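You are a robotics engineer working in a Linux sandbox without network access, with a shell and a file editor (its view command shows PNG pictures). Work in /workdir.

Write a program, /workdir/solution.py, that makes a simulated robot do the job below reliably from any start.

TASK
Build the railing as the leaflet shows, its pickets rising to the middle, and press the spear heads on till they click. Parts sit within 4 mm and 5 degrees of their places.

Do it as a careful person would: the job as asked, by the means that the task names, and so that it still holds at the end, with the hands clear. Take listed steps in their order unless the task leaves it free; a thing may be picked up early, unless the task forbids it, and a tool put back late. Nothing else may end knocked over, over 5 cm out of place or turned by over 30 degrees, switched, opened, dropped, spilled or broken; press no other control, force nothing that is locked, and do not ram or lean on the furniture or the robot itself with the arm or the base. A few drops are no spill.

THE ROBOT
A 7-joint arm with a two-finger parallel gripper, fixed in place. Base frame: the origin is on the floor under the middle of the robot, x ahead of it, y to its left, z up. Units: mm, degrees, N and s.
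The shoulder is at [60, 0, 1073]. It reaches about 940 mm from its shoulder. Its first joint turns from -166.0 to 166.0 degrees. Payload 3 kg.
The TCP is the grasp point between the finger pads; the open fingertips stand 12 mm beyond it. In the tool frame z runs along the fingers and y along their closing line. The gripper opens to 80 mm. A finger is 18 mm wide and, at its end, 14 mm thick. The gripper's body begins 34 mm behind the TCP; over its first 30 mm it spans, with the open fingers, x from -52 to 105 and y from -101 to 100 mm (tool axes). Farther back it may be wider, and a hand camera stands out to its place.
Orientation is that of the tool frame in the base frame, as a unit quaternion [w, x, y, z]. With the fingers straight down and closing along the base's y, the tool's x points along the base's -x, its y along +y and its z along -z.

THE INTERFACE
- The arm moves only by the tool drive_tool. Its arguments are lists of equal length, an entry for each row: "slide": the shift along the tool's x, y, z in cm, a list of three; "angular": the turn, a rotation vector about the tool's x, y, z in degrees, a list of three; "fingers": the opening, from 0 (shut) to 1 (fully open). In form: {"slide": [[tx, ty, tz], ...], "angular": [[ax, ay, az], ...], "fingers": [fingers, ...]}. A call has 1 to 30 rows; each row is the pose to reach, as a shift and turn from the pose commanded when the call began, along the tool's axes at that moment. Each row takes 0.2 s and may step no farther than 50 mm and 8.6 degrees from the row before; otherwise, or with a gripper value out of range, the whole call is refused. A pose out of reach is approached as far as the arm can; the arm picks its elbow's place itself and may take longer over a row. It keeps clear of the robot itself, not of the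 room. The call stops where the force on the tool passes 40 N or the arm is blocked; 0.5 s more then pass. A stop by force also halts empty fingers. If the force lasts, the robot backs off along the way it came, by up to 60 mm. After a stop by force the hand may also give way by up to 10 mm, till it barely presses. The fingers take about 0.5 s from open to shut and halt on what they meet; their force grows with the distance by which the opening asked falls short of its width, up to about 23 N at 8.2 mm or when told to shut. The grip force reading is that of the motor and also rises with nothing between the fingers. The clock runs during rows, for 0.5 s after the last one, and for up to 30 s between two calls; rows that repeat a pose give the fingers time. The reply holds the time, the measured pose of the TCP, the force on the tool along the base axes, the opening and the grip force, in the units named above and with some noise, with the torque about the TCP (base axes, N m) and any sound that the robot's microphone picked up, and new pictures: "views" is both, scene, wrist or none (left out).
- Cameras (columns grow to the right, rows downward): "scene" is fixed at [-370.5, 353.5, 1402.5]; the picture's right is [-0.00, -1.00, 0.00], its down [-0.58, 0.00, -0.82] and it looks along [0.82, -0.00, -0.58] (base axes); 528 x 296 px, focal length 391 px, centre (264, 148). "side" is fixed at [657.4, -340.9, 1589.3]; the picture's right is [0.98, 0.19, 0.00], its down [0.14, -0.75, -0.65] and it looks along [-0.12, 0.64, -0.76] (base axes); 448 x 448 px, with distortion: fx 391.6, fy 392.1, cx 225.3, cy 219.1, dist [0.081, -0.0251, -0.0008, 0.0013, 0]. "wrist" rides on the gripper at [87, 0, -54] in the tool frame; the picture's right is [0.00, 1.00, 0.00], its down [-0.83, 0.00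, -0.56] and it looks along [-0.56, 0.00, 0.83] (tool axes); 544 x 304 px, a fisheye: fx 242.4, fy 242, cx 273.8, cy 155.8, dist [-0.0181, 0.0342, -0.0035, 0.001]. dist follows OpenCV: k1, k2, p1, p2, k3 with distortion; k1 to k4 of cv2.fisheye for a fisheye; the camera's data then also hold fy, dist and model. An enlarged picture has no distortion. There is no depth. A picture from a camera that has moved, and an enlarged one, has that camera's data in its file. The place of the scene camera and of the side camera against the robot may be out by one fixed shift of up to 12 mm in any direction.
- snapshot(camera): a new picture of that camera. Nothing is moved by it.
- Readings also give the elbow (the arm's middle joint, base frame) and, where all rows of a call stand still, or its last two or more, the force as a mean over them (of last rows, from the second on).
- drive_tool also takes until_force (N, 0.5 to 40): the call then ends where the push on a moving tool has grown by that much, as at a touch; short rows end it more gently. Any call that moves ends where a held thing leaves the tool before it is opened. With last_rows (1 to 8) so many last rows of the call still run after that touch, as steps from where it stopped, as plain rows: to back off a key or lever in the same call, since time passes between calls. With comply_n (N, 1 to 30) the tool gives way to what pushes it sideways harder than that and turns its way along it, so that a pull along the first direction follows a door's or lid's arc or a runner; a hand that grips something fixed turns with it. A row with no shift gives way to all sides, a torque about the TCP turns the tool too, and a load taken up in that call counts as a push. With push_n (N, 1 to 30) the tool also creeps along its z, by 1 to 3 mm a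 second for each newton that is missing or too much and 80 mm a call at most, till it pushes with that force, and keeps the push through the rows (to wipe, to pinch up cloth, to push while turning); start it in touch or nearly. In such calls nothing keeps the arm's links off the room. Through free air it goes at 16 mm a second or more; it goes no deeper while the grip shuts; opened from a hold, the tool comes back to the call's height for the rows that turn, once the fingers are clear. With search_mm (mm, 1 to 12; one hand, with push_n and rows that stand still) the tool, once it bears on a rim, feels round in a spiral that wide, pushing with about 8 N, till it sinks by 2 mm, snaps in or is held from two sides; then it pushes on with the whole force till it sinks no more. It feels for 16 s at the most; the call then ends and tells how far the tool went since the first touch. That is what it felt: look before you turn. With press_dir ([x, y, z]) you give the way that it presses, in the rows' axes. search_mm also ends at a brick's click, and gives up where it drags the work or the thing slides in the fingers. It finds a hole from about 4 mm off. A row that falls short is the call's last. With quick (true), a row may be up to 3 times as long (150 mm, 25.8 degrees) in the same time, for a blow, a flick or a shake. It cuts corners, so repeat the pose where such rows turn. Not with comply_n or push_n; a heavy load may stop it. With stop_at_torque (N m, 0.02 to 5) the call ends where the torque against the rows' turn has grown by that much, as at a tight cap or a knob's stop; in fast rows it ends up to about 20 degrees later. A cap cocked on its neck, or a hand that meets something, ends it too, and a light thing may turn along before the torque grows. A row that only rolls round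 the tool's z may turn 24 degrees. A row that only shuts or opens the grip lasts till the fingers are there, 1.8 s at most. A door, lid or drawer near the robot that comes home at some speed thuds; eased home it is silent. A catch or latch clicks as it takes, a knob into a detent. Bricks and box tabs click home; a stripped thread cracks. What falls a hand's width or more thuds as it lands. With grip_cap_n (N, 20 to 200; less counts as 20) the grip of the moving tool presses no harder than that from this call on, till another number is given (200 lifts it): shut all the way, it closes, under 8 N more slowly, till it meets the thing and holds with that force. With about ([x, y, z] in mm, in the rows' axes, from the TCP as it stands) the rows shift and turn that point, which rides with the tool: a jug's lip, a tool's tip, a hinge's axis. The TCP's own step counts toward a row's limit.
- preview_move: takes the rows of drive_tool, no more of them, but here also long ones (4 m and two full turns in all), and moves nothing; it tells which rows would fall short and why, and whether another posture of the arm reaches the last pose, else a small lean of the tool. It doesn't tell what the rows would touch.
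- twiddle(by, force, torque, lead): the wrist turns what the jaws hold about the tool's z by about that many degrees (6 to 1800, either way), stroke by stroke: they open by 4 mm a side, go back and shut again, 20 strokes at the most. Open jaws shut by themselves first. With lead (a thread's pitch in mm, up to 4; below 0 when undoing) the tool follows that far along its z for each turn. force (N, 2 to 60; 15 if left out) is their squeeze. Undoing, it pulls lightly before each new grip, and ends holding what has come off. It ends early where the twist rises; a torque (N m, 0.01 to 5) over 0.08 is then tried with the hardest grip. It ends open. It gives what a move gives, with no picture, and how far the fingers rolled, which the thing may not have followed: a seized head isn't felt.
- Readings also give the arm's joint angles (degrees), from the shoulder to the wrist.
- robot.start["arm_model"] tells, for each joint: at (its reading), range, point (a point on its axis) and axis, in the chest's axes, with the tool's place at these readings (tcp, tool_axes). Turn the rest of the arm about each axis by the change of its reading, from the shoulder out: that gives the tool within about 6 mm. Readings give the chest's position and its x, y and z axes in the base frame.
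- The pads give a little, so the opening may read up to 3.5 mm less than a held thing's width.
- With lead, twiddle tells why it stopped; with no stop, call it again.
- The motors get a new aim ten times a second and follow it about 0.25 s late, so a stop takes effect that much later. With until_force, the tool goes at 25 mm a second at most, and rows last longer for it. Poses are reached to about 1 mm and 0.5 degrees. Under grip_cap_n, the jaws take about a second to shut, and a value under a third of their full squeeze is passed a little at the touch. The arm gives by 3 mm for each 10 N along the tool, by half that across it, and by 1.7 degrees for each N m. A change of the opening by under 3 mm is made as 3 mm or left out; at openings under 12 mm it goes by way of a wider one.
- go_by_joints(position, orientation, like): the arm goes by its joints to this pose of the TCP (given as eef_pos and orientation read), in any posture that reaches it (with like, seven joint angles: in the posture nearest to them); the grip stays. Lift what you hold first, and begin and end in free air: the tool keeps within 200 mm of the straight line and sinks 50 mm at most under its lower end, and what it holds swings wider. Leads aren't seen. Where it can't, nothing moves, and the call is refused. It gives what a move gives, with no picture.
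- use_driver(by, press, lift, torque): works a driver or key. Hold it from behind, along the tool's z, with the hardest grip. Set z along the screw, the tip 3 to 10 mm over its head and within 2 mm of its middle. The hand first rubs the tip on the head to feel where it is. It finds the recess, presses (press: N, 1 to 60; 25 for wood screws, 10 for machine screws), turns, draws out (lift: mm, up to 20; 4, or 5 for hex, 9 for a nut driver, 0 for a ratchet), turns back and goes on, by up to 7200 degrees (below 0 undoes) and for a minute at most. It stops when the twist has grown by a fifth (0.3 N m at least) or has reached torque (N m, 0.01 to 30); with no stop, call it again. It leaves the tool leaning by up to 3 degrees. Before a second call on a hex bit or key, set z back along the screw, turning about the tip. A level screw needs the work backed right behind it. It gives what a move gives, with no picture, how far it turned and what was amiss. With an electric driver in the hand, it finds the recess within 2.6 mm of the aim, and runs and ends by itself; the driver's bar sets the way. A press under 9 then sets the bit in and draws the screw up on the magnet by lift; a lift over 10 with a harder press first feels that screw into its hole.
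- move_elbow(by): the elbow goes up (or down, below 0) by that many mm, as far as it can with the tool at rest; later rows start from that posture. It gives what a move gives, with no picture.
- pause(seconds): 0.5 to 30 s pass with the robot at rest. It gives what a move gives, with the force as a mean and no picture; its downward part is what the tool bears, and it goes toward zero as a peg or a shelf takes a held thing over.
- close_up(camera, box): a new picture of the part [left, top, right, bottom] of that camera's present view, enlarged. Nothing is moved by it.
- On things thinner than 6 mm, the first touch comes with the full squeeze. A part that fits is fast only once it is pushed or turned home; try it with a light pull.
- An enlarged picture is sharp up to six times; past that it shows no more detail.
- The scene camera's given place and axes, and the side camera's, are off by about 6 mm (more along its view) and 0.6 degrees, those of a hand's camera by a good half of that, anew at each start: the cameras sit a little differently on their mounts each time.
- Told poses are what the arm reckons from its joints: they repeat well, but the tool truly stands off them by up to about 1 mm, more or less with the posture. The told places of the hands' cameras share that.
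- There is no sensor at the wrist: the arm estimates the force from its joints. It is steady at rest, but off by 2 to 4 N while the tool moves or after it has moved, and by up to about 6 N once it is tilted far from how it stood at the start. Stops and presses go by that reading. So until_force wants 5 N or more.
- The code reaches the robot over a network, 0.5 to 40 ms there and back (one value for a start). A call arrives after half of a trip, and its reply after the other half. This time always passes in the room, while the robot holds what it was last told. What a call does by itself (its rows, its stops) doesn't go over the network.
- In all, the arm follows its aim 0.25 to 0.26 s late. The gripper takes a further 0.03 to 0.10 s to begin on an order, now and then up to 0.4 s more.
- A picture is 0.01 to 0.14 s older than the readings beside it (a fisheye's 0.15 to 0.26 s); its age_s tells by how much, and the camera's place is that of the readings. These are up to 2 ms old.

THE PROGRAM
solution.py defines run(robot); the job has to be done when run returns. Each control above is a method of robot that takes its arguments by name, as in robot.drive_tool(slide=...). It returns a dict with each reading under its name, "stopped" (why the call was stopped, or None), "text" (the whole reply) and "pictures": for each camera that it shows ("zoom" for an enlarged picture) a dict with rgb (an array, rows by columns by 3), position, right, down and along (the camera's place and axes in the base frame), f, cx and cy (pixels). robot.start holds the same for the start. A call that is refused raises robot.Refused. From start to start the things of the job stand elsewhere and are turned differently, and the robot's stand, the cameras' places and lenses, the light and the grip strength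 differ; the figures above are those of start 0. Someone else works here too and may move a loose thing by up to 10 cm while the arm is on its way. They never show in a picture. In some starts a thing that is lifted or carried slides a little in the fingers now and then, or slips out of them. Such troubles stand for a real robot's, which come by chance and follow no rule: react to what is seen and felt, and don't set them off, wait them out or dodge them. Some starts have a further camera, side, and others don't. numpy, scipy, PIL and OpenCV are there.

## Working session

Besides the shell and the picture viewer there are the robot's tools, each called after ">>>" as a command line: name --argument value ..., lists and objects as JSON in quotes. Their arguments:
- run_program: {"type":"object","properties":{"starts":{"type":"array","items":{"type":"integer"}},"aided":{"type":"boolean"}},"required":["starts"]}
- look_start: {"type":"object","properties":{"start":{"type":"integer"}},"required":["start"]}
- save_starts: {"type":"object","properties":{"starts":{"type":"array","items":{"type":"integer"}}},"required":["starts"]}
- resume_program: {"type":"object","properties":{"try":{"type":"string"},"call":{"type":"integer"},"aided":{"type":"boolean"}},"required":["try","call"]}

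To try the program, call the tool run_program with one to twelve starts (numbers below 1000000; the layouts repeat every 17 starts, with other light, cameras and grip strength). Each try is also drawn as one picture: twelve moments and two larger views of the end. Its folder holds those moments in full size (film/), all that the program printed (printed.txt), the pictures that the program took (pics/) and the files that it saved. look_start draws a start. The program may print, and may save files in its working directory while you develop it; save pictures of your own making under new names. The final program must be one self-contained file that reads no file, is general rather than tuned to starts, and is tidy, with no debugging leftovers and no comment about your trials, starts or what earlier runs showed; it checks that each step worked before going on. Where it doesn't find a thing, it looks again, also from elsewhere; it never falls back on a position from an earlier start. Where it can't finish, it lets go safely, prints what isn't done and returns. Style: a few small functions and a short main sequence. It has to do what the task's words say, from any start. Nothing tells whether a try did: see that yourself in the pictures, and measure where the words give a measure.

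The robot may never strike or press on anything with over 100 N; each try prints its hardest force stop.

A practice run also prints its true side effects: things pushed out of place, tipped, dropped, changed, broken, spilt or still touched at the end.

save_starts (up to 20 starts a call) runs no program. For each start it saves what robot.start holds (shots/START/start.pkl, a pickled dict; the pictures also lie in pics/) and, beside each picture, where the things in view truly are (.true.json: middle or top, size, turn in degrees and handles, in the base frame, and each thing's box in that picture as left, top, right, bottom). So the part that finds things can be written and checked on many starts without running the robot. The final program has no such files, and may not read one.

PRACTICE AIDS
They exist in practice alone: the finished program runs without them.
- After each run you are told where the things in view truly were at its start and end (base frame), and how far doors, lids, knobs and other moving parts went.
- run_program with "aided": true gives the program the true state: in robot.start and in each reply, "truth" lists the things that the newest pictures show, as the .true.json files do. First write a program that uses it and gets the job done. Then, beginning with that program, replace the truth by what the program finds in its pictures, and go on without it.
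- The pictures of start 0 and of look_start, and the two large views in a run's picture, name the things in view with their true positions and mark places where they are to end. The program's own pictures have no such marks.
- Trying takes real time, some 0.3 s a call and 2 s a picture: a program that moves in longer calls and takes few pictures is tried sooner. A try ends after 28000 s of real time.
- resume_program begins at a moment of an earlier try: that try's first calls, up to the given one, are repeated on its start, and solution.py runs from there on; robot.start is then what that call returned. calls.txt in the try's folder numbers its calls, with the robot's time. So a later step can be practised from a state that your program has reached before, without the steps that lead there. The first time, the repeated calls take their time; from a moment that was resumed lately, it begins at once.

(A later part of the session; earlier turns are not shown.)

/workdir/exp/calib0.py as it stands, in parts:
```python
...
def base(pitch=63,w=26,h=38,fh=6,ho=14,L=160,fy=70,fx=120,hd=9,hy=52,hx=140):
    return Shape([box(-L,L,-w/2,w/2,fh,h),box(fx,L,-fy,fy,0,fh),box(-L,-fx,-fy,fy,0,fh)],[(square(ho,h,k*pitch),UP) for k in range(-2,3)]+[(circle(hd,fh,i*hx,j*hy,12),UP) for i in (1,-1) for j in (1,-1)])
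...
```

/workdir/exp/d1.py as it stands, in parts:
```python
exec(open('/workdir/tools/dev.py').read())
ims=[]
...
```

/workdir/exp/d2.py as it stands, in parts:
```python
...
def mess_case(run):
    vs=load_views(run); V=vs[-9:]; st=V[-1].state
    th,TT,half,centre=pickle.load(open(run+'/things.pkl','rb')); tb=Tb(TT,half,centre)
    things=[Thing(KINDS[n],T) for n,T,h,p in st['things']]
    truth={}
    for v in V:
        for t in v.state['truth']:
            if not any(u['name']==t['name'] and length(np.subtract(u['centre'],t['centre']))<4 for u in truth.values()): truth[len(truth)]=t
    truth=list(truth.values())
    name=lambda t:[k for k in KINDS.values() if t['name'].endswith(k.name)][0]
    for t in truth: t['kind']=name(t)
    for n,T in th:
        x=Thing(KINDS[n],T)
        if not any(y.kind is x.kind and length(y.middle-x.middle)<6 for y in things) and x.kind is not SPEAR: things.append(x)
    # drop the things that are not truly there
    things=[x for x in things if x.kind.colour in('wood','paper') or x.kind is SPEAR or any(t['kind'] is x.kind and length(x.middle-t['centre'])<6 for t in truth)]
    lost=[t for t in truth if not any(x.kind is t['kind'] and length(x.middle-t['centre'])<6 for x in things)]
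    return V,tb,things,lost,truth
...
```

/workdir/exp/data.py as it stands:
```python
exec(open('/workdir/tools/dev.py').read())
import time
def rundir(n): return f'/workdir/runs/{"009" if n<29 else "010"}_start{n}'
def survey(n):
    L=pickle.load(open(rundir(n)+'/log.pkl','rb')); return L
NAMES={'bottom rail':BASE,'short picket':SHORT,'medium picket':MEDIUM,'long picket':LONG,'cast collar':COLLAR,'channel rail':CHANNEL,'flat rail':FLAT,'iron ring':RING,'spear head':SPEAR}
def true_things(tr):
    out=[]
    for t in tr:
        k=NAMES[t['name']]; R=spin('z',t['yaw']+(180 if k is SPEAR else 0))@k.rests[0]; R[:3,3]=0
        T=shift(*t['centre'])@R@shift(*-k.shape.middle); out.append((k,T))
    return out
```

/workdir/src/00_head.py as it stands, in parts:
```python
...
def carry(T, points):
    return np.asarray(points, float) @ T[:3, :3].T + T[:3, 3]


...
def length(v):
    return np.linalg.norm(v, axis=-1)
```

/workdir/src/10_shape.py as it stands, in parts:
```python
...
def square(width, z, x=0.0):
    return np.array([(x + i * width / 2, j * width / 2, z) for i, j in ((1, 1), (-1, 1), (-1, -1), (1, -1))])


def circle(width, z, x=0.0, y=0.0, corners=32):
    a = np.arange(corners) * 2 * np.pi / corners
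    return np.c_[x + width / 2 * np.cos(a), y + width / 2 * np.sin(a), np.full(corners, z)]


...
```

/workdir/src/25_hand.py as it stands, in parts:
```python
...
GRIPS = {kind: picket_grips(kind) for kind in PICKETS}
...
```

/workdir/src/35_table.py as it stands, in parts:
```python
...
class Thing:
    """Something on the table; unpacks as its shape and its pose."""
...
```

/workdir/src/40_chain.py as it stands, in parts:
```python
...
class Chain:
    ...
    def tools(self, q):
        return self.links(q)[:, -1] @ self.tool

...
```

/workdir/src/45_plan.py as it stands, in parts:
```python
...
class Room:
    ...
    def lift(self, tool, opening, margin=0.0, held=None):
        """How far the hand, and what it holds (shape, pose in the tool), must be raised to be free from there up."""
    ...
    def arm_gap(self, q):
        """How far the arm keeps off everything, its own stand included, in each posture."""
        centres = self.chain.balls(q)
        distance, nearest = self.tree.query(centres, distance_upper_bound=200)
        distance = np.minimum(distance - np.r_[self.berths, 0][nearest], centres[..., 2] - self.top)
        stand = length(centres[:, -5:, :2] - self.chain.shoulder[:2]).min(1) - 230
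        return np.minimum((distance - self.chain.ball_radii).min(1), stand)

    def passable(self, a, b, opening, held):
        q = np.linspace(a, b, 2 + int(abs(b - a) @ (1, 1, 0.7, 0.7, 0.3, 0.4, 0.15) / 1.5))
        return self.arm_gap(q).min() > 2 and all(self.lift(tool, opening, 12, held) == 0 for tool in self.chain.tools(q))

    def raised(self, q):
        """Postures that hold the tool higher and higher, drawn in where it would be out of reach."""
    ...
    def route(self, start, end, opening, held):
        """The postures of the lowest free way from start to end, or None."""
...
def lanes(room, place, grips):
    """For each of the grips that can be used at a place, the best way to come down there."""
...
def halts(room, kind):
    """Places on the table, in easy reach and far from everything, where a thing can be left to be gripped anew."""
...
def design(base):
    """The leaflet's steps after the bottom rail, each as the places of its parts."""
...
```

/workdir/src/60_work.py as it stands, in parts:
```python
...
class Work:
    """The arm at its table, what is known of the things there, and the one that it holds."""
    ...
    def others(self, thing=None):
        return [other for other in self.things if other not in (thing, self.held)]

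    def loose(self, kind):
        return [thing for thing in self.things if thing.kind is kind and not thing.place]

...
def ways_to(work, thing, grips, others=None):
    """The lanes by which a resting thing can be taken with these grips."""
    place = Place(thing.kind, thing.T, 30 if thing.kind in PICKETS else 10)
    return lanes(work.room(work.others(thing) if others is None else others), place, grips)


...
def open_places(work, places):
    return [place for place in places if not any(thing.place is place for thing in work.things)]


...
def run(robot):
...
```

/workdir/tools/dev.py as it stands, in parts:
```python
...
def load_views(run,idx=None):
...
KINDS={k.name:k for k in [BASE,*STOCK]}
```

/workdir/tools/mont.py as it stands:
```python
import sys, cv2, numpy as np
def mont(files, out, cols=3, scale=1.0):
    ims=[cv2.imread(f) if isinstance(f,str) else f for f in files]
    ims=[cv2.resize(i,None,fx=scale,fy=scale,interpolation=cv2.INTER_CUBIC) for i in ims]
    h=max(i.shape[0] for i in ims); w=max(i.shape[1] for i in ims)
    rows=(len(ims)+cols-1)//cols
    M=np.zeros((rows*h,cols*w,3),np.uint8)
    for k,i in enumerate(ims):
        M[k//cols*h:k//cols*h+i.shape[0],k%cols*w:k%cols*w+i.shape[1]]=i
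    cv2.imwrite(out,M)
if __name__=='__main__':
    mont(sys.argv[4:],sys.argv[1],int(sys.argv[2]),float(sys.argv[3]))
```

```bash
cd /workdir && python tools/digest.py runs/019_start62 runs/019_start73 runs/019_start75 runs/019_start76
```

```text
== runs/019_start62
10 call 32 things {} z 740.35 cpu 74.33
27 call 130 INJECT short picket lift [315.42 710.77 892.22] from [315.4  710.94 745.54]
27 call 131 TROUBLE a short picket was dropped for a test
36   sits short picket 0.04 [-0.47 -0.37  0.03  0.43 -0.36  0.04]
36 call 160 things {} z 740.04 cpu 136.47
44 call 207 heard: thud collar grip 42 0.37 2
48 call 230 heard: thud collar grip 24 0.18 2
50 call 241 INJECT collar lift [432.73 745.2  828.34] from [432.73 745.2  765.52]
50 call 242 TROUBLE a collar was dropped for a test
59   sits collar 0.0 [-3.05 -0.96  0.48 -0.67  2.79  0.23]
59 call 272   found collar 0.7 True [432.62 745.07 765.51] 0.27 TRUE [-0.4  1.1  0.5] tilt 0
59 call 272 things {} z 739.98 cpu 207.77
62   held collar 0.64 [ 0.49 -0.13  0.21 -2.03 -0.6  -5.64] TRUE [ 0.1  1.6 -0.3] tilt 0
67   locate channel rail 0.46 [-0.38 -0.15 -0.06 -0.    0.02 -0.05] TRUE [0.1 1.4 0.3] tilt 0
67 call 317 INJECT channel rail carry [507.16 440.11 974.98] from [467.07 375.43 754.42]
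67 call 318 heard: thud channel rail grip 1 0
67 call 318 TROUBLE a channel rail was dropped for a test
76   sits channel rail 0.16 [-1.03 -0.31  0.25 -0.76  0.62  0.03]
76 call 346   found channel rail 0.49 False [532.91 420.02 767.81] 15.91 TRUE [-0.1  2.  -1.2] tilt 9
76 call 346 things {} z 739.97 cpu 301.03
79 call 355   found channel rail 0.55 False [532.82 419.82 769.18] 9.19 TRUE [-0.2  1.8  0.2] tilt 9
82   held channel rail 0.54 [ 0.75  0.06 -0.54 -0.    0.1   0.01] TRUE [0.8 1.5 0.2] tilt 0
82 call 376 heard: thud channel rail grip 1 0
85 call 390 INJECT ring lift [757.11 307.42 821.91] from [757.11 307.42 774.01]
85 call 391 TROUBLE a ring was dropped for a test
94   sits ring 0.19 [-2.02 -4.58 -0.82 -2.37  0.69 -0.05]
94   sits ring 0.29 [-1.48 -2.4  -0.48 -1.34 -0.08  0.01]
94 call 419 things {} z 739.98 cpu 366.25
98 call 438   groove -1.0 ring 0.26 tilt 0.0 TRUE [0.4 1.6 1.7] tilt 90
100 call 454 REFUSED [ 35.7  61.7  -5.9  57.5 -34.9  58.  -83.7] [49.43 52.26 -0.18 43.37 -0.39 79.37  6.1 ]
100 call 456 REFUSED [ 42.2  56.5  -2.4  51.3 -18.2  68.4 -38.6] [49.43 52.26 -0.18 43.37 -0.39 79.37  6.1 ]
103 call 467   groove -0.7 ring 1.22 tilt -0.01 TRUE [-1.5 -0.5  1. ] tilt 89
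105 call 483 REFUSED [ 38.4  71.4 -20.   47.6 -36.5  56.6 -82.2] [ 50.65  17.79   0.01 104.2   -1.72  48.08   8.44]
108 call 494   groove -0.1 ring 0.08 tilt -0.0 TRUE [-1.6  0.6  1.6] tilt 91
110   sits ring 0.44 [ 1.22  0.28  0.22 -1.47 -0.27  0.11] TRUE [ 2.1  2.  -0.7] tilt 90
110   sits ring 0.01 [-1.8  -0.76  0.72  0.08 -0.36  0.01] TRUE [46.8 43.4 -1.7] tilt 90
111   sits ring 0.04 [-0.74 -0.44  0.03 -0.21 -0.49  0.03] TRUE [-48.  -43.6  -1.6] tilt 90
112   sits ring 0.18 [-0.8  -1.    0.93 -1.8   0.3   0.  ] TRUE [-47.7 -43.6  -2. ] tilt 90
112 call 509 TROUBLE a ring does not sit in its place
121   sits ring 0.23 [ 0.62 -3.66  1.24 -0.47  4.46 -0.03] TRUE [-46.7 -43.1  -4.7] tilt 90
121 call 537   found ring 0.46 False [524.69 579.39 773.19] 90.0 TRUE [-58.3 -24.6 -85.8] tilt 90
121 call 537 things {} z 739.75 cpu 424.41
124 call 551   found ring 0.47 False [536.68 605.19 894.88] 87.16 TRUE [-46.3   1.2  35.9] tilt 90
124 transfer ring grip 3 0.93 3.38 tops 67.83 65 halt [243.78 565.07 765.25]
125   locate ring 0.0 [ 0.98 -0.26 -0.67 -0.08 -0.27 -0.01] TRUE [-46.    2.4  35.9] tilt 90
126   locate ring 0.45 [  1.28  -0.79   8.12  -3.91 -13.6   -0.7 ] TRUE [-39.8  -3.9  35.9] tilt 90
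126 transfer ring grip 3 1.7 3.38 tops 107.34 65 halt [243.78 565.07 765.25]
127   locate ring 0.01 [-0.57  0.18 -0.45 -0.02 -0.09 -0.  ] TRUE [-40.6  -3.8  35.9] tilt 90
128   locate ring 0.45 [ 1.08 -0.28 -0.2   0.07  0.28  0.01] TRUE [-38.9  -3.2  35.9] tilt 90
128 transfer ring grip 3 1.7 3.38 tops 107.29 65 halt [243.78 565.07 765.25]
129   locate ring 0.01 [-0.99  0.28  0.04 -0.29 -1.01 -0.05] TRUE [-39.8  -3.8  35.9] tilt 90
130   locate ring 0.42 [ 0.24 -0.05 -0.17 -0.03 -0.08 -0.  ] TRUE [-38.8  -3.   35.9] tilt 90
130 call 578 TROUBLE a ring was missed by the fingers
139   sits ring 0.19 [-1.99 -3.05  0.96 -1.79  3.1   0.04] TRUE [47.2 43.4 -4.1] tilt 90
139 call 606   found ring 0.41 False [505.97 562.96 773.24] 90.02 TRUE [ 19.   47.  -85.8] tilt 90
139 call 606 things {} z 739.75 cpu 517.97
142 call 619 TROUBLE no ring is in sight and within reach
151   sits ring 0.31 [-1.41 -3.05  0.01 -2.22 -0.6  -0.02] TRUE [47.  44.4 -4.1] tilt 90
151 call 647 things {} z 739.75 cpu 541.19
153   held flat rail 0.69 [ 0.56  0.03 -2.92 -0.    0.26 -0.02] TRUE [ 0.3  1.2 -0.4] tilt 0
156 transfer spear head grip 18 0.85 5.42 tops 65 65 halt [561.97 211.52 739.77]
160 call 701 INJECT spear head lift [562.72 211.86 814.32] from [562.72 211.85 739.82]
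160 call 702 TROUBLE a spear head was dropped for a test
169   sits spear head 0.0 [-0.14  1.6  -0.94  2.34  1.38  0.16]
169   sits spear head 0.0 [ 1.79 -0.2  -2.69  0.01 -0.14  0.48]
169   sits spear head 0.0 [ 0.37 -0.1  -0.68 -0.4  -0.66  0.48]
169   sits spear head 0.0 [-1.87  0.92  1.44  0.6  -0.04  1.14]
169   sits spear head 0.0 [-3.63  0.86  0.95  1.09  1.68  0.93]
169 call 730   found spear head 0.77 True [562.22 211.38 768.9 ] 0.26 TRUE [ 0.2  1.4 -0.1] tilt 0
169 call 730 things {} z 739.77 cpu 571.95
173 transfer spear head grip 18 0.88 3.99 tops 65 65 halt [561.97 211.52 739.75]
186   held spear head 0.85 [-1.29  0.11 -2.   -0.02  4.05  0.03]
195   sits ring 0.44 [ 0.9   0.43  0.17 -1.13 -0.61 -0.  ] TRUE [ 1.6  0.6 -0.6] tilt 90
195   sits ring 0.4 [-0.41 -0.62  0.48 -0.81 -0.22  0.04] TRUE [-2.1  0.4 -1.6] tilt 90
195   sits ring 0.03 [-1.99 -1.11  0.26 -0.1  -0.13 -0.02] TRUE [46.1 42.5 -2.1] tilt 90
196   sits ring 0.04 [-0.38  0.59  0.52  0.28 -0.04 -0.01] TRUE [-47.5 -43.7  -0.4] tilt 90
197   sits ring 0.0 [ 0. -0. -0.  0. -0.  0.] TRUE [-48.1 -42.8  -1.1] tilt 90
197 call 892 end 1588.5 606.55
== runs/019_start73
10 call 32 things {} z 738.37 cpu 69.45
10 transfer collar grip 49 1.68 0.94 tops 65 65 halt [138.92 634.9  763.37]
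11 transfer collar grip 50 1.67 0.93 tops 65 65 halt [138.92 634.9  763.37]
13   held collar 0.95 [-0.07 -0.3  -0.65 -4.2  -1.17  4.3 ] TRUE [ 0.1 -1.2 -1. ] tilt 0
16 call 71 INJECT short picket lift [350.72 665.84 881.67] from [350.56 665.6  743.64]
16 call 72 TROUBLE a short picket was dropped for a test
25   sits short picket 0.03 [-0.02 -0.56  0.05 -0.81 -0.12 -0.17]
25   sits short picket 0.02 [ 0.56  1.07 -0.15  0.17  0.12 -0.52]
25 call 101 things {} z 738.37 cpu 121.2
51 call 249 INJECT collar lift [266.44 603.25 824.34] from [266.44 603.25 764.11]
51 call 250 TROUBLE a collar was dropped for a test
60   sits collar 0.0 [ 1.24  1.22  0.78  3.39  0.67 -0.12]
60   sits collar 0.0 [-0.47  0.41 -3.58  3.11 -0.76 -0.12]
60 call 279   found collar 0.77 True [266.11 602.43 764.37] 0.26 TRUE [-0.9 -1.6 -0.6] tilt 0
60 call 279 things {} z 738.36 cpu 208.24
63   held collar 0.77 [ 0.43  0.15  0.38 -0.07 -0.38  4.5 ] TRUE [-0.2 -0.5 -1.4] tilt 0
65 call 306 heard: thud collar grip 29 0.19 1
74 call 355 heard: thud channel rail grip 0 0
77 call 371 INJECT ring carry [739.7  277.84 894.44] from [780.82 178.28 772.07]
77 call 372 TROUBLE a ring was dropped for a test
86   sits ring 0.07 [ 0.37 -0.14 -1.96  1.13 -3.09 -0.03]
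86   sits ring 0.08 [ 1.68  0.29 -2.04  0.85 -3.2   0.06]
86   sits ring 0.08 [-0.96  0.95 -1.38  3.13  3.91 -0.03]
86   sits ring 0.09 [-0.57 -0.5  -1.78  2.92  1.05 -0.06]
86 call 400   found ring 0.63 True [693.93 274.74 744.55] 0.26 TRUE [-1.1 -0.3 -1.5] tilt 180
86 call 400   found spear head 0.66 True [711.04 326.37 747.31] 89.01
86 call 400 things {} z 738.41 cpu 315.3
90 call 419   groove 0.5 ring -0.86 tilt -0.01 TRUE [ 0.8 -1.3 -0.2] tilt 90
91 transfer spear head grip 3 0.8 0.31 tops 65 65 halt [247.81 526.01 746.75]
98 call 469   groove 0.2 ring 0.79 tilt -0.01 TRUE [ 0.9 -1.3 -0. ] tilt 89
103 call 494   groove 0.3 ring -0.15 tilt -0.0 TRUE [ 0.8 -2.1  1. ] tilt 90
104 call 500 TROUBLE no ring is in sight and within reach
113 call 528 things {} z 738.2 cpu 414.76
113 call 528 TROUBLE no ring is in sight and within reach
122 call 556 things {} z 738.2 cpu 469.44
122 call 556 TROUBLE no ring is in sight and within reach
131 call 584 things {} z 738.2 cpu 539.6
131 call 584 TROUBLE no ring is in sight and within reach
131 call 587 end 1067.1 589.37
== runs/019_start75
10 call 32 things {} z 739.62 cpu 65.43
11 call 43 TROUBLE a short picket slipped out of the fingers
20   sits short picket 0.06 [-0.92  0.61 -1.41  0.35  0.09 -0.04]
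20   sits short picket 0.02 [-0.61  1.67 -0.05  0.84 -0.1   0.19]
20 call 71 things {} z 739.62 cpu 112.39
21 call 82 TROUBLE a short picket slipped out of the fingers
30   sits short picket 0.05 [-1.07  1.02 -0.45  0.18  1.05 -0.25]
30   sits short picket 0.02 [-1.67  1.08  0.2   0.32  0.36  0.24]
30 call 110 things {} z 739.62 cpu 161.61
35 call 144 INJECT short picket carry [ 288.77  685.05 1070.58] from [280.07 748.19 744.79]
35 call 145 heard: thud, thud short picket grip 2 0
35 call 145 TROUBLE a short picket was dropped for a test
44   sits short picket 0.02 [-1.03  0.15  0.19  0.15  0.14  0.36]
44 call 174   found short picket 0.86 False [377.4  691.44 766.42] 106.04 TRUE [ 0.4  0.4 -0.6] tilt 106
44 call 174 things {} z 739.75 cpu 229.2
47 call 184   found short picket 0.74 False [375.23 689.99 767.76] 73.98 TRUE [-1.8 -1.   0.8] tilt 106
47 call 184   tips [np.float64(0.5675622940063476), np.float64(0.5889785766601563)]
51 call 207 again   lower short picket low 0.0 rise 26
73   held collar 0.76 [ 0.04  0.06 -0.02  0.04 -0.02  3.  ] TRUE [0.1 0.2 0.1] tilt 0
75 call 349 TROUBLE a collar was missed by the fingers
84   sits collar 0.0 [-1.17 -0.49 -2.11  3.6  -0.28  0.  ]
84 call 376   found collar 0.78 True [324.97 381.38 765.2 ] 0.26 TRUE [1.  0.4 0.2] tilt 0
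84 call 376 things {} z 739.74 cpu 348.56
87 call 397 heard: thud collar grip 29 0.28 1
90   locate channel rail 0.53 [-0.31 -0.27  0.04 -0.   -0.    0.06] TRUE [ 0.4  0.4 -0.4] tilt 0
98 call 447   groove 0.1 ring -0.09 tilt -0.0 TRUE [ 1.7 -2.   1.6] tilt 90
100 call 465 INJECT ring carry [ 544.89  435.48 1110.44] from [661.8  256.98 773.2 ]
100 call 466 heard: thud ring grip 0 0.11 0.59
100 call 466 TROUBLE a ring was dropped for a test
109   sits ring 0.11 [-0.49  0.49 -0.8   2.5  -0.18  0.03] TRUE [-47.   41.5  -0.7] tilt 90
109   sits ring 0.05 [-1.71 -2.82  0.8  -3.27 -0.81 -0.02]
109   sits ring 0.06 [-1.39  1.63  0.32  4.33 -0.97  0.05]
109 call 494   found ring 0.6 False [518.01 392.87 745.8 ] 0.26 TRUE [ 1.  -0.1 -0.2] tilt 0
109 call 494 things {} z 739.63 cpu 423.96
112 call 504   found ring 0.67 False [518.09 391.99 746.29] 1.2 TRUE [ 1.1 -1.   0.3] tilt 0
116 call 526   groove -0.4 ring 0.05 tilt 0.0 TRUE [ 2.  -0.8  0.8] tilt 90
121 call 552   groove -0.8 ring 1.18 tilt 0.0 TRUE [ 1.8 -1.7  2.2] tilt 90
122 call 558 TROUBLE no ring is in sight and within reach
131 call 587 things {} z 739.53 cpu 509.72
131 call 587 TROUBLE no ring is in sight and within reach
140 call 615 things {} z 739.53 cpu 573.51
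140 call 615 TROUBLE no ring is in sight and within reach
149 call 643 things {} z 739.53 cpu 631.65
149 call 643 TROUBLE no ring is in sight and within reach
149 call 646 end 1258.7 686.83
== runs/019_start76
10 call 32 things {} z 739.09 cpu 63.41
10 transfer spear head grip 30 0.97 0.94 tops 65 65 halt [670.01  44.7  747.49]
11 call 41 INJECT spear head lift [553.98 314.06 806.9 ] from [542.71 340.78 747.72]
11 call 42 TROUBLE a spear head was dropped for a test
20 call 70   found spear head 0.73 True [552.98 319.62 748.11] 89.0 TRUE [76.  54.6 -0.9] tilt 89
20 call 70 things {} z 739.09 cpu 112.26
20 transfer spear head grip 30 0.97 0.94 tops 65 65 halt [670.01  44.7  747.49]
32 call 145 REFUSED [  88.1   54.6   -7.7   46.3  -24.1   49.9 -129. ] [ 46.35  10.16   0.63 117.85  48.47  58.48  66.83]
36 call 168 INJECT medium picket lift [258.54 809.59 879.83] from [258.26 809.6  744.36]
36 call 169 TROUBLE a medium picket was dropped for a test
45   sits medium picket 0.03 [-0.45 -1.75  1.3  -0.52  0.07  0.04]
45 call 198 things {'spear head': -1} z 739.2 cpu 186.36
62 call 292 heard: thud collar grip 24 0.26 1
65   held collar 0.96 [ 1.33  0.09 -0.62  1.23  2.3  -0.88] TRUE [-0.9  0.8 -0.7] tilt 3
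69 call 336 INJECT channel rail carry [265.59 472.79 967.84] from [235.99 461.94 753.25]
69 call 337 heard: thud channel rail grip 2 0
69 call 337 TROUBLE a channel rail was dropped for a test
78   sits channel rail 0.15 [ 0.32  0.62 -2.56  0.94  0.2   0.03]
78 call 365   found channel rail 0.58 False [265.04 472.17 776.09] 5.78 TRUE [-1.   0.2  2.1] tilt 6
78 call 365   found spear head 0.76 True [690.49  25.05 748.55] 89.0
78 call 365 things {} z 739.73 cpu 307.14
81 call 374   found channel rail 0.53 False [265.46 473.43 773.82] 5.6 TRUE [-0.5  1.4 -0.2] tilt 6
82   locate channel rail 0.49 [-0.15  0.71  0.05  0.03  0.04 -0.48] TRUE [-0.5  0.7 -0.2] tilt 6
88   held ring 0.97 [-1.14  0.27  2.39 -0.07 -0.    0.06] TRUE [-0.1 -0.3  1.7] tilt 91
90 call 420   groove -0.6 ring 0.3 tilt 0.0 TRUE [ 0.  -0.2  1.3] tilt 91
95 call 445   groove -0.1 ring 0.14 tilt 0.0 TRUE [ 0.3 -0.4  2.1] tilt 90
97 call 461 INJECT ring lift [603.68 394.85 832.93] from [603.68 394.85 773.02]
97 call 462 TROUBLE a ring was dropped for a test
106   sits ring 0.04 [-1.26 -3.73  2.09  1.39 -0.81  0.07]
106   sits ring 0.08 [ 0.97 -3.75  1.45 -0.74 -0.27  0.07] TRUE [ 42.  -43.9  -5. ] tilt 90
106 call 490   found ring 0.65 False [579.63 385.74 749.59] 147.34 TRUE [ 0.6  1.7 -4.4] tilt 160
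106 call 490 things {} z 739.53 cpu 396.84
109 call 499   found ring 0.68 False [578.95 384.72 754.79] 20.03 TRUE [-0.   0.7  0.8] tilt 160
111   held ring 0.95 [-1.57  0.05  2.52  0.01 -0.    0.  ] TRUE [-0.1 -0.4  1.5] tilt 90
113 call 519   groove 0.0 ring 0.24 tilt -0.0 TRUE [ 0.2 -0.8  0.6] tilt 90
114 transfer ring grip 8 1.01 3.21 tops 65 65 halt [708.19 183.3  764.95]
119   held ring 0.89 [-1.44  0.01  2.29  0.03 -0.   -0.  ] TRUE [ 0.4 -0.8  1.8] tilt 90
121 call 563   groove -0.1 ring 0.21 tilt 0.0 TRUE [ 0.4 -0.8  1.3] tilt 90
123   sits ring 0.43 [-0.3   0.31 -0.63  1.01 -0.12 -0.14] TRUE [-1.1 -0.9 -1.3] tilt 90
133 call 636 heard: thud stopped: the held thing left the tool; the commanded pose  spear head grip 10 0.
133 call 636 TROUBLE a spear head slipped out of the fingers
142   sits spear head 0.0 [ 0.45  1.93  2.66 -0.01 -1.33 -0.51]
142   sits spear head 0.0 [ 1.15  1.39  0.41  1.45 -0.91 -1.01]
142   sits spear head 0.0 [-0.79  0.55 -1.18 -0.63  0.83 -1.84]
142   sits spear head 0.0 [-0.19  0.44  0.17 -1.04  0.03  1.1 ]
142 call 663   found spear head 0.77 True [594.61 327.89 748.32] 89.0
142 call 663 things {} z 739.46 cpu 489.54
154 transfer spear head grip 30 1.13 3.18 tops 65 65 halt [ 86.65 622.42 747.91]
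156   held spear head 0.85 [ 0.81  0.37 -2.9   0.15 -0.18 -0.08]
163   sits ring 0.44 [ 0.15 -0.14 -0.44  0.32 -0.79  0.02] TRUE [-1.6 -0.5 -1.6] tilt 90
163 call 798 end 1421.4 517.57
```

```bash
cd /workdir && cat tools/dev.py && cat exp/p1.py | head -60 && grep -n "TROUBLE" -B14 runs/019_start63/log.txt | sed -n 1,18p | cut -c1-220; grep -h "slipped" runs/01[4-7]_*/log.txt | sort | uniq -c
```

```text
import glob,pickle,sys
sys.path.insert(0,'/workdir/tools')
from mont import mont
for _f in sorted(glob.glob('/workdir/src/*.py')): exec(compile(open(_f).read(),_f,'exec'))
np.set_printoptions(precision=2,suppress=True,linewidth=200)
def draw(view,items,others=(),gam=.75,im=None):
    if im is None: im=(255*(view.rgb[...,::-1]/255.)**gam).astype('u1').copy()
    for k,(s,T) in enumerate(items):
        p,w=view.edges_of(s,T,others)
        for u in view.project(carry(inverse(view.eye)@T,p)):
            cv2.circle(im,(int(round(u[0]*16)),int(round(u[1]*16))),8,[(0,255,0),(255,255,0),(255,0,255)][k%3],-1,cv2.LINE_AA,4)
    return im
def load_views(run,idx=None):
    out=[];f=open(run+'/pics.pkl','rb')
    while True:
        try: p,op,lens,tint,clock=pickle.load(f)
        except EOFError: break
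        if idx is None or len(out) in idx:
            p['rgb']=cv2.imdecode(p['rgb'],1); v=View(p,op,lens,tint); v.clock=clock; v.state=p.get('state')
        else: v=None
        out.append(v)
    return out
KINDS={k.name:k for k in [BASE,*STOCK]}
exec(open('/workdir/exp/data.py').read())
def log(*a): pass
class Tb(Table):
    def __init__(s,T,half,centre): s.T,s.half,s.centre=T,half,centre
def scene(n):
    inv,*tb=pickle.load(open(f'/workdir/tmp/inv{n}.pkl','rb')); st=pickle.load(open(f'/workdir/shots/{n}/start.pkl','rb'))
    things=[Thing(KINDS[k],T) for k,T in inv]
    for t in things:
        if t.kind is LEAFLET and t.T[:2,1]@t.T[:2,3]<0: t.T=level(t.T,LEAFLET)@spin('z',180)@inverse(level(t.T,LEAFLET))@t.T
    return Chain(st),Tb(*tb),things,[p['position'] for k,p in st['pictures'].items() if k!='wrist']
def desc(l,room):
    tool=l.place.T@l.hold; low=room.lift(tool,l.grip.opening)
    return f"t{np.degrees(np.arccos(-tool[2,2]))*(-1 if tool[2,0]>0 else 1):.0f} c{l.cost:.1f} lo{low:.0f}"
def simulate(chain,tb,things,poles,say=print):
    base=things[0]; steps=design(base); ok=True
    R=lambda *w: Room(chain,tb,[t for t in things if t not in w],poles)
    at=lambda t: Place(t.kind,t.T,30*(t.kind in PICKETS))
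    q=chain.at; ghosts=[]
    for step in steps:
        ghosts+=[(p.kind.shape,p.T) for p in step]; kind=step[0].kind
        for t in [t for t in things if t.kind is kind and kind not in PICKETS]:
            fut=Room(chain,tb,[o for o in things if o is not t and o.kind not in PICKETS]+ghosts,poles)
            if not lanes(fut,at(t),GRIPS[kind]):
                picks=lanes(R(t),at(t),GRIPS[kind]); fut=Room(chain,tb,[o for o in things]+ghosts,poles)
                plans=[(picks[g].cost+l.cost,picks[g],l) for h in halts(fut,kind) for g,l in lanes(fut,h,list(picks)).items()]
                if plans: c,a,b=min(plans,key=lambda e:e[0]); say('  stage',kind.name,desc(a,R(t)),desc(b,R(t))); t.T=b.place.T
                else: say('  cannot stage',kind.name,len(picks))
    for step in steps:
        line=''; todo=sorted(step,key=lambda p:-length(p.T[:2,3]-chain.shoulder[:2])); n=0
        while todo:
            place=todo[0]; n+=1
            kind=place.kind; puts=lanes(R(),place,GRIPS[kind]); loose=[t for t in things if t.kind is kind and not t.place]
            picks={t:lanes(R(t),at(t),list(puts)) for t in loose}
            plans=[(l.cost+puts[g].cost,t,l,puts[g]) for t in loose for g,l in picks[t].items()]
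            if not plans:
                picks={t:lanes(R(t),at(t),GRIPS[kind]) for t in loose}
                on=by_way_of_halts(R(),kind,GRIPS[kind],puts)
                plans=[(l.cost+on[g].cost,t,l,on[g]) for t in loose for g,l in picks[t].items() if g in on]
            if not plans or n>15:
                line+=f' [FAIL puts {len(puts)} picks {[len(p) for p in picks.values()]} r {[round(length(t.middle[:2]-chain.shoulder[:2])) for t in loose]}]'
                loose[0].T=place.T; loose[0].place=place; todo.pop(0); ok=False; continue
            c,t,a,b=min(plans,key=lambda e:e[0])
            w1=R().route(q,a.q,80,None); w2=R(t).route(a.q,b.q,round(a.grip.width),(kind.shape,inverse(a.hold)))
            line+=f' |g{GRIPS[kind].index(a.grip)} {desc(a,R(t))}>{desc(b,R(t))}'+('' if w1 else ' NOWAY1')+('' if w2 else ' NOWAY2'); q=b.q
            t.T=b.place.T
            if b.place is place: t.place=place; todo.pop(0)
            else: line+=' HALT'
        say(kind.name[-6:],line)
    return ok
if __name__=='__main__':
  for n in eval(sys.argv[1]):
    t0=time.time(); print('== layout',n); simulate(*scene(n),lambda *a:print(*a,flush=True)); print(round(time.time()-t0),'s')
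111-   mv 82 133.4 [436.5 580.3 976.9] err [ 0.1  -0.82 -0.45 -0.04  0.2  -0.19] F [0.0, -0.4, 0.3] gap 80.2 0.0 q [ 54  30   4  90  -2  60 -77]  mean force: [0.01, -0.54, 0.28]
112-   pic 18 f 914.3
113-  base 0.97 [-0.5   0.3   0.18 -0.   -0.    0.04]
114-  sits short picket 0.98 [-0.63 -0.2   0.71 -0.22  0.18  0.1 ] TRUE [0.3 1.9 0.4] tilt 0
115-transfer short picket grip 2 0.97 0.11 tops 75 71 goal [-128.    0.   12.]
116-   mv 85 141.5 [ 304.7  733.5 1034.9] err [-0.36  0.4   0.5   0.15  0.1  -0.12] F [-0.2, -0.7, -0.5] gap 80.2 0.0 q [ 88  45 -30  64  31  71 118] 
117-   mv 86 142.4 [304.8 733.8 976.3] err [ 0.1   0.64 -0.84  0.16  0.11 -0.22] F [0.4, 0.9, 0.7] gap 80.2 0.1 q [ 89  47 -29  69  32  65 116] 
118-   pic 19 f 1115.3
119-  locate short picket 0.63 [-0.12  0.65  0.   -0.    0.   -0.41] TRUE [-0.4  3.2 -0.3] tilt 0
120-   mv 89 145.0 [302.4 733.3 975.3] err [ 0.12 -0.57  0.53 -0.28 -0.17  0.35] F [1.5, 0.3, -0.4] gap 20.5 0.0 q [ 89  47 -29  70  32  64 117]  mean force: [1.24, 0.34, 0.08]
121-   mv 90 148.4 [303.3 733.2 901.4] err [-0.32  0.17  0.05 -0.28 -0.17  0.41] F [-0.2, 0.3, 0.4] gap 20.5 0.0 q [ 88  51 -27  72  33  57 115] 
122-   mv 91 149.8 [302.4 733.4 901.5] err [ 0.3  -0.52  0.06 -0.24 -0.33  0.36] F [0.5, 0.4, 0.4] gap 9.9 34.3 q [ 88  51 -27  72  33  57 116]  mean force: [0.33, 0.38, 0.34]
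123-   mv 92 151.3 [302.5 733.7 941.7] err [ 0.54 -0.29 -0.1  -0.24 -0.33  0.36] F [0.4, 0.5, -0.7] gap 9.9 33.8 q [ 90  49 -29  71  33  61 116] 
124-   mv 93 152.4 [302.6 733.2 975. ] err [-0.11 -0.45  0.79 -0.24 -0.32  0.41] F [-0.6, 0.0, -1.6] gap 9.9 33.8 q [ 89  47 -29  70  32  64 117] 
125:TROUBLE there is no free way for the arm
--
152-   pic 28 f 405.5
153-  base 0.77 [ 0.14 -0.45 -0.12  0.    0.   -0.03]
      1 TROUBLE a long picket slipped out of the fingers
      3 TROUBLE a spear head slipped out of the fingers
```

```bash
cd /workdir && export OMP_NUM_THREADS=1 OPENBLAS_NUM_THREADS=1 && cat > exp/w.py <<'E'
exec(open('/workdir/tools/dev.py').read())
import time
def log(*a): pass
class Tb(Table):
    def __init__(s,T,half,centre): s.T,s.half,s.centre=T,half,centre
class FakeRobot:
    def __init__(s,n): s.start=pickle.load(open(f'/workdir/shots/{n%17}/start.pkl','rb'))
def work_at(run,pic):
    n=int(run.split('start')[1]); v=load_views(run,[pic])[pic]; w=Work(FakeRobot(n))
    _,*tb=pickle.load(open(run+'/things.pkl','rb')); w.table=Tb(*tb); w.table.tint=v.table_tint
    w.things=[Thing(KINDS[k],T) for k,T,h,p in v.state['things']]; w.base=w.things[0]; w.steps=design(w.base)
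    for t,(k,T,h,p) in zip(w.things,v.state['things']):
        if p: t.place=min((pl for s in w.steps for pl in s if pl.kind is t.kind),key=lambda pl:length(pl.T[:3,3]-T[:3,3]))
    w.table.centre[2]=w.base.T[2,3]
    return w,v
def desc(l):
    tool=l.place.T@l.hold
    return f"g{GRIPS[l.place.kind].index(l.grip)} t{np.degrees(np.arccos(-tool[2,2]))*(-1 if tool[2,0]>0 else 1):.0f} c{l.cost:.1f}"
def plan_view(w,extra=(),name='a'):
    im=np.full((900,900,3),255,'u1'); P=lambda p:(450-(np.atleast_2d(p)[:,1::-1]-w.table.centre[1::-1])*0.75).round().astype(np.int32)
    cv2.polylines(im,[P(carry(w.table.T,square(2,0)*(*w.table.half,0)))],True,(0,0,0))
    for col,ts in (((0,0,200),w.things),((0,160,0),extra)):
      for s,T in ts:
        for so in s.solids: cv2.polylines(im,[cv2.convexHull(P(carry(T,so)))],True,col)
    cv2.circle(im,tuple(P(w.arm.chain.shoulder)[0].tolist()),8,(255,0,0))
    for p in w.poles: cv2.circle(im,tuple(P(np.array(p))[0].tolist()),8,(0,0,0))
    cv2.imwrite(f'/workdir/tmp/{name}.png',im)
E
cat > exp/w1.py <<'E'
exec(open('/workdir/exp/w.py').read())
w,v=work_at('/workdir/runs/019_start63',19)
t=w.loose(SHORT)[0]; print(t.middle,w.poles,w.arm.chain.shoulder)
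pl=open_places(w,w.steps[0]); pl=[p for p in pl if p.kind is SHORT][0]
room=w.room(w.others(t)); g=GRIPS[SHORT][2]
a=ways_to(w,t,[g])[g]; b=lanes(room,pl,[g])[g]
print(a.q,b.q,a.top,b.top)
q=np.array([89,47,-29,70,32,64,117.]); held=(SHORT.shape,inverse(a.hold))
for s in (a.q,q):
  cols=room.raised(s),room.raised(b.q)
  for c in cols:
    for x in c: print(x.round(),room.chain.tools(x[None])[0][:3,3].round(),room.arm_gap(x[None]),room.lift(room.chain.tools(x[None])[0],10,12,held),room.passable(c[0]+(x-c[0])/4,x,10,held))
  print(room.route(s,b.q,10,held))
plan_view(w)
E
python exp/w1.py
```

```text
[304.1  734.61 829.66] [array([-404.1,  468.4, 1883.3]), array([  24. ,  967.5, 2007.9])] [  60.1    0.  1072.9]
[ 90.73  48.01 -32.29  68.65  34.77  65.22 115.4 ] [36.09 35.53 -0.16 79.17 -1.53 75.19 -8.41] 75 71
[ 91.  48. -32.  69.  35.  65. 115.] [304. 734. 975.] [120.67] 0.0 True
[ 90.  46. -33.  64.  33.  72. 118.] [ 304.  734. 1035.] [382.83] 0.0 True
[ 97.  32. -38.  77.  29.  73. 118.] [ 288.  685. 1105.] [382.19] 0.0 True
[36. 36. -0. 79. -2. 75. -8.] [618. 399. 978.] [325.94] 0.0 True
[36. 33. -0. 74. -1. 83. -9.] [ 618.  399. 1038.] [385.94] 0.0 True
[36. 33. -0. 64. -1. 93. -9.] [ 618.  399. 1108.] [404.18] 0.0 True
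[ 36.  42.  -0.  37.  -2. 111.  -9.] [ 618.  399. 1188.] [404.19] 0.0 True
[ 36.  31.  -0.  41.  -2. 117.  -9.] [ 569.  364. 1278.] [344.19] 0.0 True
[ 36.  16.  -0.  49.  -2. 126. -10.] [ 488.  305. 1378.] [244.2] 0.0 True
[array([ 96.95,  32.05, -37.56,  76.51,  28.54,  72.76, 117.63]), array([ 36.2 ,  42.02,  -0.24,  37.  ,  -1.5 , 110.86,  -9.3 ]), array([36.09, 35.53, -0.16, 79.17, -1.53, 75.19, -8.41])]
[ 89.  47. -29.  70.  32.  64. 117.] [304. 730. 968.] [115.25] 0.0 True
[ 91.  42. -31.  71.  30.  69. 118.] [ 300.  719. 1028.] [375.97] 0.0 True
[36. 36. -0. 79. -2. 75. -8.] [618. 399. 978.] [325.94] 0.0 True
[36. 33. -0. 74. -1. 83. -9.] [ 618.  399. 1038.] [385.94] 0.0 True
[36. 33. -0. 64. -1. 93. -9.] [ 618.  399. 1108.] [404.18] 0.0 True
[ 36.  42.  -0.  37.  -2. 111.  -9.] [ 618.  399. 1188.] [404.19] 0.0 True
[ 36.  31.  -0.  41.  -2. 117.  -9.] [ 569.  364. 1278.] [344.19] 0.0 True
[ 36.  16.  -0.  49.  -2. 126. -10.] [ 488.  305. 1378.] [244.2] 0.0 True
None
```

```bash
cd /workdir && export OMP_NUM_THREADS=1 OPENBLAS_NUM_THREADS=1 && cat > exp/w2.py <<'E'
exec(open('/workdir/exp/w.py').read())
run,pic,kind=sys.argv[1],int(sys.argv[2]),eval(sys.argv[3])
w,v=work_at('/workdir/runs/'+run,pic); grips=GRIPS[kind]
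for t in w.loose(kind):
    print('thing',t.middle,'r',length((t.middle-w.arm.chain.shoulder)[:2]),'picks',[desc(l) for l in ways_to(w,t,grips).values()])
places=[p for s in w.steps for p in open_places(w,s) if p.kind is kind]
for p in places: print('place',p.T[:3,3],[desc(l) for l in lanes(w.room(),p,grips).values()])
H=halts(w.room(),kind)
for h in H: print('halt',h.T[:3,3],h.T[2,2].round(1),[desc(l) for l in lanes(w.room(),h,grips).values()])
plan_view(w,[(kind.shape,h.T) for h in H],sys.argv[4])
E
python exp/w2.py 019_start55 42 MEDIUM b; python exp/w2.py 019_start73 105 RING c;  python exp/w2.py 019_start75 123 RING d; rm tmp/a.png; python -c "
import cv2,numpy as np
cv2.imwrite('tmp/a.png',np.hstack([cv2.resize(cv2.imread(f'tmp/{n}.png'),(600,600),interpolation=cv2.INTER_AREA) for n in 'bcd']))"
```

```text
thing [415.33 610.08 744.64] r 705.8438729725752 picks []
place [433.1  448.85 751.59] ['g9 t50 c1.0', 'g7 t-40 c0.9', 'g8 t40 c0.9', 'g3 t20 c0.2', 'g2 t-10 c0.2', 'g6 t-30 c0.3', 'g5 t30 c0.3', 'g4 t-20 c0.2', 'g1 t10 c0.2', 'g0 t-0 c0.1']
halt [443.82 267.73 744.51] 0.0 []
halt [673.63 -32.79 744.51] 0.0 ['g14 t0 c2.1', 'g16 t15 c2.3', 'g10 t-28 c1.8', 'g12 t-15 c1.9', 'g11 t-28 c1.9', 'g13 t-15 c1.7', 'g17 t15 c1.7', 'g15 t0 c1.6']
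halt [ 47.84 621.28 744.51] 0.0 ['g14 t0 c2.4', 'g12 t-15 c2.1', 'g10 t-28 c2.2']
halt [648.88  90.95 744.51] 0.0 []
halt [578.17 402.08 744.51] 0.0 []
halt [790.3   83.88 744.51] 0.0 ['g17 t15 c2.2', 'g11 t-28 c1.8', 'g13 t-15 c1.8', 'g15 t0 c2.1', 'g10 t-28 c1.8', 'g16 t15 c1.7', 'g12 t-15 c1.7', 'g14 t0 c1.6']
halt [-68.84 737.95 744.51] 0.0 ['g17 t15 c2.8', 'g16 t15 c1.9', 'g15 t0 c2.1', 'g11 t-28 c2.0', 'g13 t-15 c2.0']
halt [532.21 207.62 744.51] 0.0 ['g16 t15 c2.0', 'g13 t-15 c2.0', 'g11 t-28 c1.7']
thing [693.93 274.74 744.55] r 690.8698303162232 picks ['g12 t-0 c1.1', 'g14 t-20 c1.2', 'g13 t0 c1.1', 'g15 t-20 c1.2', 'g9 t-0 c0.6', 'g11 t-45 c0.9', 'g10 t-20 c0.7']
place [450.05 526.67 856.43] ['g15 t-93 c4.9', 'g14 t-92 c4.5', 'g11 t83 c4.7', 'g10 t88 c4.4', 'g0 t-10 c0.3']
halt [121.24 652.58 763.7 ] 0.0 ['g0 t0 c0.1', 'g3 t-15 c0.7', 'g4 t-15 c0.7', 'g1 t0 c0.6', 'g2 t0 c0.6', 'g8 t-45 c0.9', 'g7 t-45 c0.9', 'g5 t-30 c0.8', 'g6 t-30 c0.8']
halt [298.02 475.8  763.7 ] 0.0 ['g5 t-30 c0.8', 'g6 t-30 c0.8', 'g8 t-45 c0.9', 'g7 t-45 c0.9', 'g3 t-15 c0.7', 'g4 t-15 c0.7', 'g1 t0 c0.7', 'g2 t0 c0.7', 'g0 t0 c0.1']
halt [103.57 670.25 763.7 ] 0.0 ['g8 t-45 c0.9', 'g7 t-45 c0.9', 'g5 t-30 c0.8', 'g6 t-30 c0.8', 'g3 t-15 c0.7', 'g4 t-15 c0.7', 'g1 t0 c0.6', 'g2 t0 c0.6', 'g0 t0 c0.1']
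halt [492.47 387.41 763.7 ] 0.0 ['g8 t-45 c1.6', 'g7 t-45 c1.6', 'g3 t-21 c2.0', 'g4 t-21 c2.0', 'g6 t-30 c0.9', 'g5 t-30 c0.9', 'g1 t0 c0.7', 'g2 t0 c0.7', 'g0 t-60 c0.8']
halt [121.24 652.58 763.7 ] 0.0 ['g0 t0 c0.1', 'g4 t-15 c0.7', 'g3 t-15 c0.7', 'g2 t0 c0.6', 'g1 t0 c0.6', 'g7 t-45 c0.9', 'g8 t-45 c0.9', 'g6 t-30 c0.8', 'g5 t-30 c0.8']
halt [510.15 369.73 763.7 ] 0.0 ['g2 t15 c2.1', 'g1 t15 c2.1', 'g6 t-31 c2.0', 'g5 t-31 c2.0', 'g3 t-21 c1.8', 'g4 t-21 c1.8', 'g7 t-45 c1.8', 'g8 t-45 c1.8', 'g0 t10 c0.2']
halt [121.24 652.58 763.7 ] 0.0 ['g8 t-45 c0.9', 'g7 t-45 c0.9', 'g5 t-30 c0.8', 'g6 t-30 c0.8', 'g3 t-15 c0.7', 'g4 t-15 c0.7', 'g1 t0 c0.6', 'g2 t0 c0.6', 'g0 t0 c0.1']
halt [492.47 387.41 763.7 ] 0.0 ['g7 t-45 c1.6', 'g8 t-45 c1.6', 'g4 t-21 c2.0', 'g3 t-21 c2.0', 'g5 t-30 c0.9', 'g6 t-30 c0.9', 'g1 t0 c0.7', 'g2 t0 c0.7', 'g0 t-60 c0.8']
halt [121.24 652.58 744.2 ] 1.0 ['g15 t-20 c1.2', 'g12 t0 c1.1', 'g11 t-45 c0.9', 'g14 t-20 c1.2', 'g13 t0 c1.1', 'g10 t-20 c0.7', 'g9 t0 c0.6']
halt [492.47 387.41 744.2 ] 1.0 ['g14 t-20 c1.3', 'g13 t0 c1.2', 'g11 t-45 c0.9', 'g15 t-20 c1.2', 'g12 t0 c1.2', 'g10 t-20 c0.8', 'g9 t0 c0.7']
halt [121.24 652.58 744.2 ] 1.0 ['g15 t-20 c1.2', 'g12 t0 c1.1', 'g11 t-45 c0.9', 'g14 t-20 c1.2', 'g13 t0 c1.1', 'g10 t-20 c0.7', 'g9 t0 c0.6']
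halt [492.47 387.41 744.2 ] 1.0 ['g14 t-20 c1.3', 'g13 t0 c1.2', 'g11 t-45 c0.9', 'g15 t-20 c1.2', 'g12 t0 c1.2', 'g10 t-20 c0.8', 'g9 t0 c0.7']
halt [121.24 652.58 744.2 ] 1.0 ['g15 t-20 c1.2', 'g12 t0 c1.1', 'g11 t-45 c0.9', 'g14 t-20 c1.2', 'g13 t0 c1.1', 'g10 t-20 c0.7', 'g9 t0 c0.6']
halt [492.47 387.41 744.2 ] 1.0 ['g14 t-20 c1.3', 'g13 t0 c1.2', 'g11 t-45 c0.9', 'g15 t-20 c1.2', 'g12 t0 c1.2', 'g10 t-20 c0.8', 'g9 t0 c0.7']
halt [121.24 652.58 744.2 ] 1.0 ['g15 t-20 c1.2', 'g12 t0 c1.1', 'g11 t-45 c0.9', 'g14 t-20 c1.2', 'g13 t0 c1.1', 'g10 t-20 c0.7', 'g9 t0 c0.6']
halt [492.47 387.41 744.2 ] 1.0 ['g14 t-20 c1.3', 'g13 t0 c1.2', 'g11 t-45 c0.9', 'g15 t-20 c1.2', 'g12 t0 c1.2', 'g10 t-20 c0.8', 'g9 t0 c0.7']
thing [518.09 391.99 746.29] r 603.126360237223 picks ['g11 t-46 c1.8']
place [494.99 475.59 857.72] ['g11 t83 c4.9', 'g15 t-92 c4.6', 'g14 t-92 c4.6', 'g10 t88 c4.6', 'g0 t-10 c0.6']
halt [163.35 550.81 765.03] 0.0 ['g1 t0 c0.6', 'g2 t0 c0.6', 'g0 t-10 c0.1', 'g8 t-45 c0.8', 'g7 t-45 c0.8', 'g3 t-15 c0.7', 'g4 t-15 c0.7', 'g5 t-30 c0.7', 'g6 t-30 c0.7']
halt [640.65  38.15 765.03] 0.0 ['g8 t-45 c0.8', 'g7 t-45 c0.8', 'g6 t-30 c0.7', 'g5 t-30 c0.7', 'g4 t-15 c0.7', 'g3 t-15 c0.7', 'g2 t0 c0.6', 'g1 t0 c0.6', 'g0 t-15 c0.1']
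halt [622.97  20.48 765.03] 0.0 ['g8 t-45 c0.8', 'g7 t-45 c0.8', 'g0 t-20 c0.1', 'g5 t-30 c0.7', 'g6 t-30 c0.7', 'g4 t-15 c0.7', 'g3 t-15 c0.7', 'g2 t0 c0.6', 'g1 t0 c0.6']
halt [127.99 550.81 765.03] 0.0 ['g8 t-45 c0.9', 'g7 t-45 c0.9', 'g5 t-30 c0.7', 'g6 t-30 c0.7', 'g3 t-15 c0.7', 'g4 t-15 c0.7', 'g2 t0 c0.6', 'g1 t0 c0.6', 'g0 t-20 c0.1']
halt [622.97  20.48 765.03] 0.0 ['g7 t-45 c0.8', 'g8 t-45 c0.8', 'g5 t-30 c0.7', 'g6 t-30 c0.7', 'g3 t-15 c0.7', 'g4 t-15 c0.7', 'g1 t0 c0.6', 'g2 t0 c0.6', 'g0 t-15 c0.1']
halt [127.99 550.81 765.03] 0.0 ['g0 t-15 c0.1', 'g3 t-15 c0.7', 'g4 t-15 c0.7', 'g8 t-45 c0.8', 'g7 t-45 c0.8', 'g1 t0 c0.6', 'g2 t0 c0.6', 'g6 t-30 c0.7', 'g5 t-30 c0.7']
halt [163.35 550.81 765.03] 0.0 ['g7 t-45 c0.9', 'g8 t-45 c0.9', 'g5 t-30 c0.8', 'g6 t-30 c0.8', 'g4 t-15 c0.7', 'g3 t-15 c0.7', 'g1 t0 c0.6', 'g2 t0 c0.6', 'g0 t-20 c0.1']
halt [640.65   2.8  765.03] 0.0 ['g7 t-45 c0.8', 'g8 t-45 c0.8', 'g5 t-30 c0.7', 'g6 t-30 c0.7', 'g0 t-15 c0.1', 'g3 t-15 c0.7', 'g4 t-15 c0.7', 'g1 t0 c0.6', 'g2 t0 c0.6']
halt [127.99 550.81 745.53] 1.0 ['g11 t-45 c0.8', 'g14 t-20 c1.2', 'g15 t-20 c1.2', 'g12 t0 c1.1', 'g13 t0 c1.1', 'g9 t0 c0.6', 'g10 t-20 c0.7']
halt [640.65  38.15 745.53] 1.0 ['g11 t-45 c0.8', 'g14 t-20 c1.2', 'g12 t0 c1.1', 'g15 t-20 c1.2', 'g13 t0 c1.1', 'g10 t-20 c0.7', 'g9 t0 c0.6']
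halt [127.99 550.81 745.53] 1.0 ['g11 t-45 c0.8', 'g14 t-20 c1.2', 'g15 t-20 c1.2', 'g12 t0 c1.1', 'g13 t0 c1.1', 'g9 t0 c0.6', 'g10 t-20 c0.7']
halt [640.65  38.15 745.53] 1.0 ['g11 t-45 c0.8', 'g14 t-20 c1.2', 'g12 t0 c1.1', 'g15 t-20 c1.2', 'g13 t0 c1.1', 'g10 t-20 c0.7', 'g9 t0 c0.6']
halt [127.99 550.81 745.53] 1.0 ['g11 t-45 c0.8', 'g14 t-20 c1.2', 'g15 t-20 c1.2', 'g12 t0 c1.1', 'g13 t0 c1.1', 'g9 t0 c0.6', 'g10 t-20 c0.7']
halt [622.97  20.48 745.53] 1.0 ['g11 t-45 c0.8', 'g14 t-20 c1.2', 'g12 t0 c1.1', 'g15 t-20 c1.2', 'g13 t0 c1.1', 'g10 t-20 c0.7', 'g9 t0 c0.6']
halt [127.99 550.81 745.53] 1.0 ['g11 t-45 c0.8', 'g14 t-20 c1.2', 'g15 t-20 c1.2', 'g12 t0 c1.1', 'g13 t0 c1.1', 'g9 t0 c0.6', 'g10 t-20 c0.7']
halt [622.97  20.48 745.53] 1.0 ['g11 t-45 c0.8', 'g14 t-20 c1.2', 'g12 t0 c1.1', 'g15 t-20 c1.2', 'g13 t0 c1.1', 'g10 t-20 c0.7', 'g9 t0 c0.6']
```

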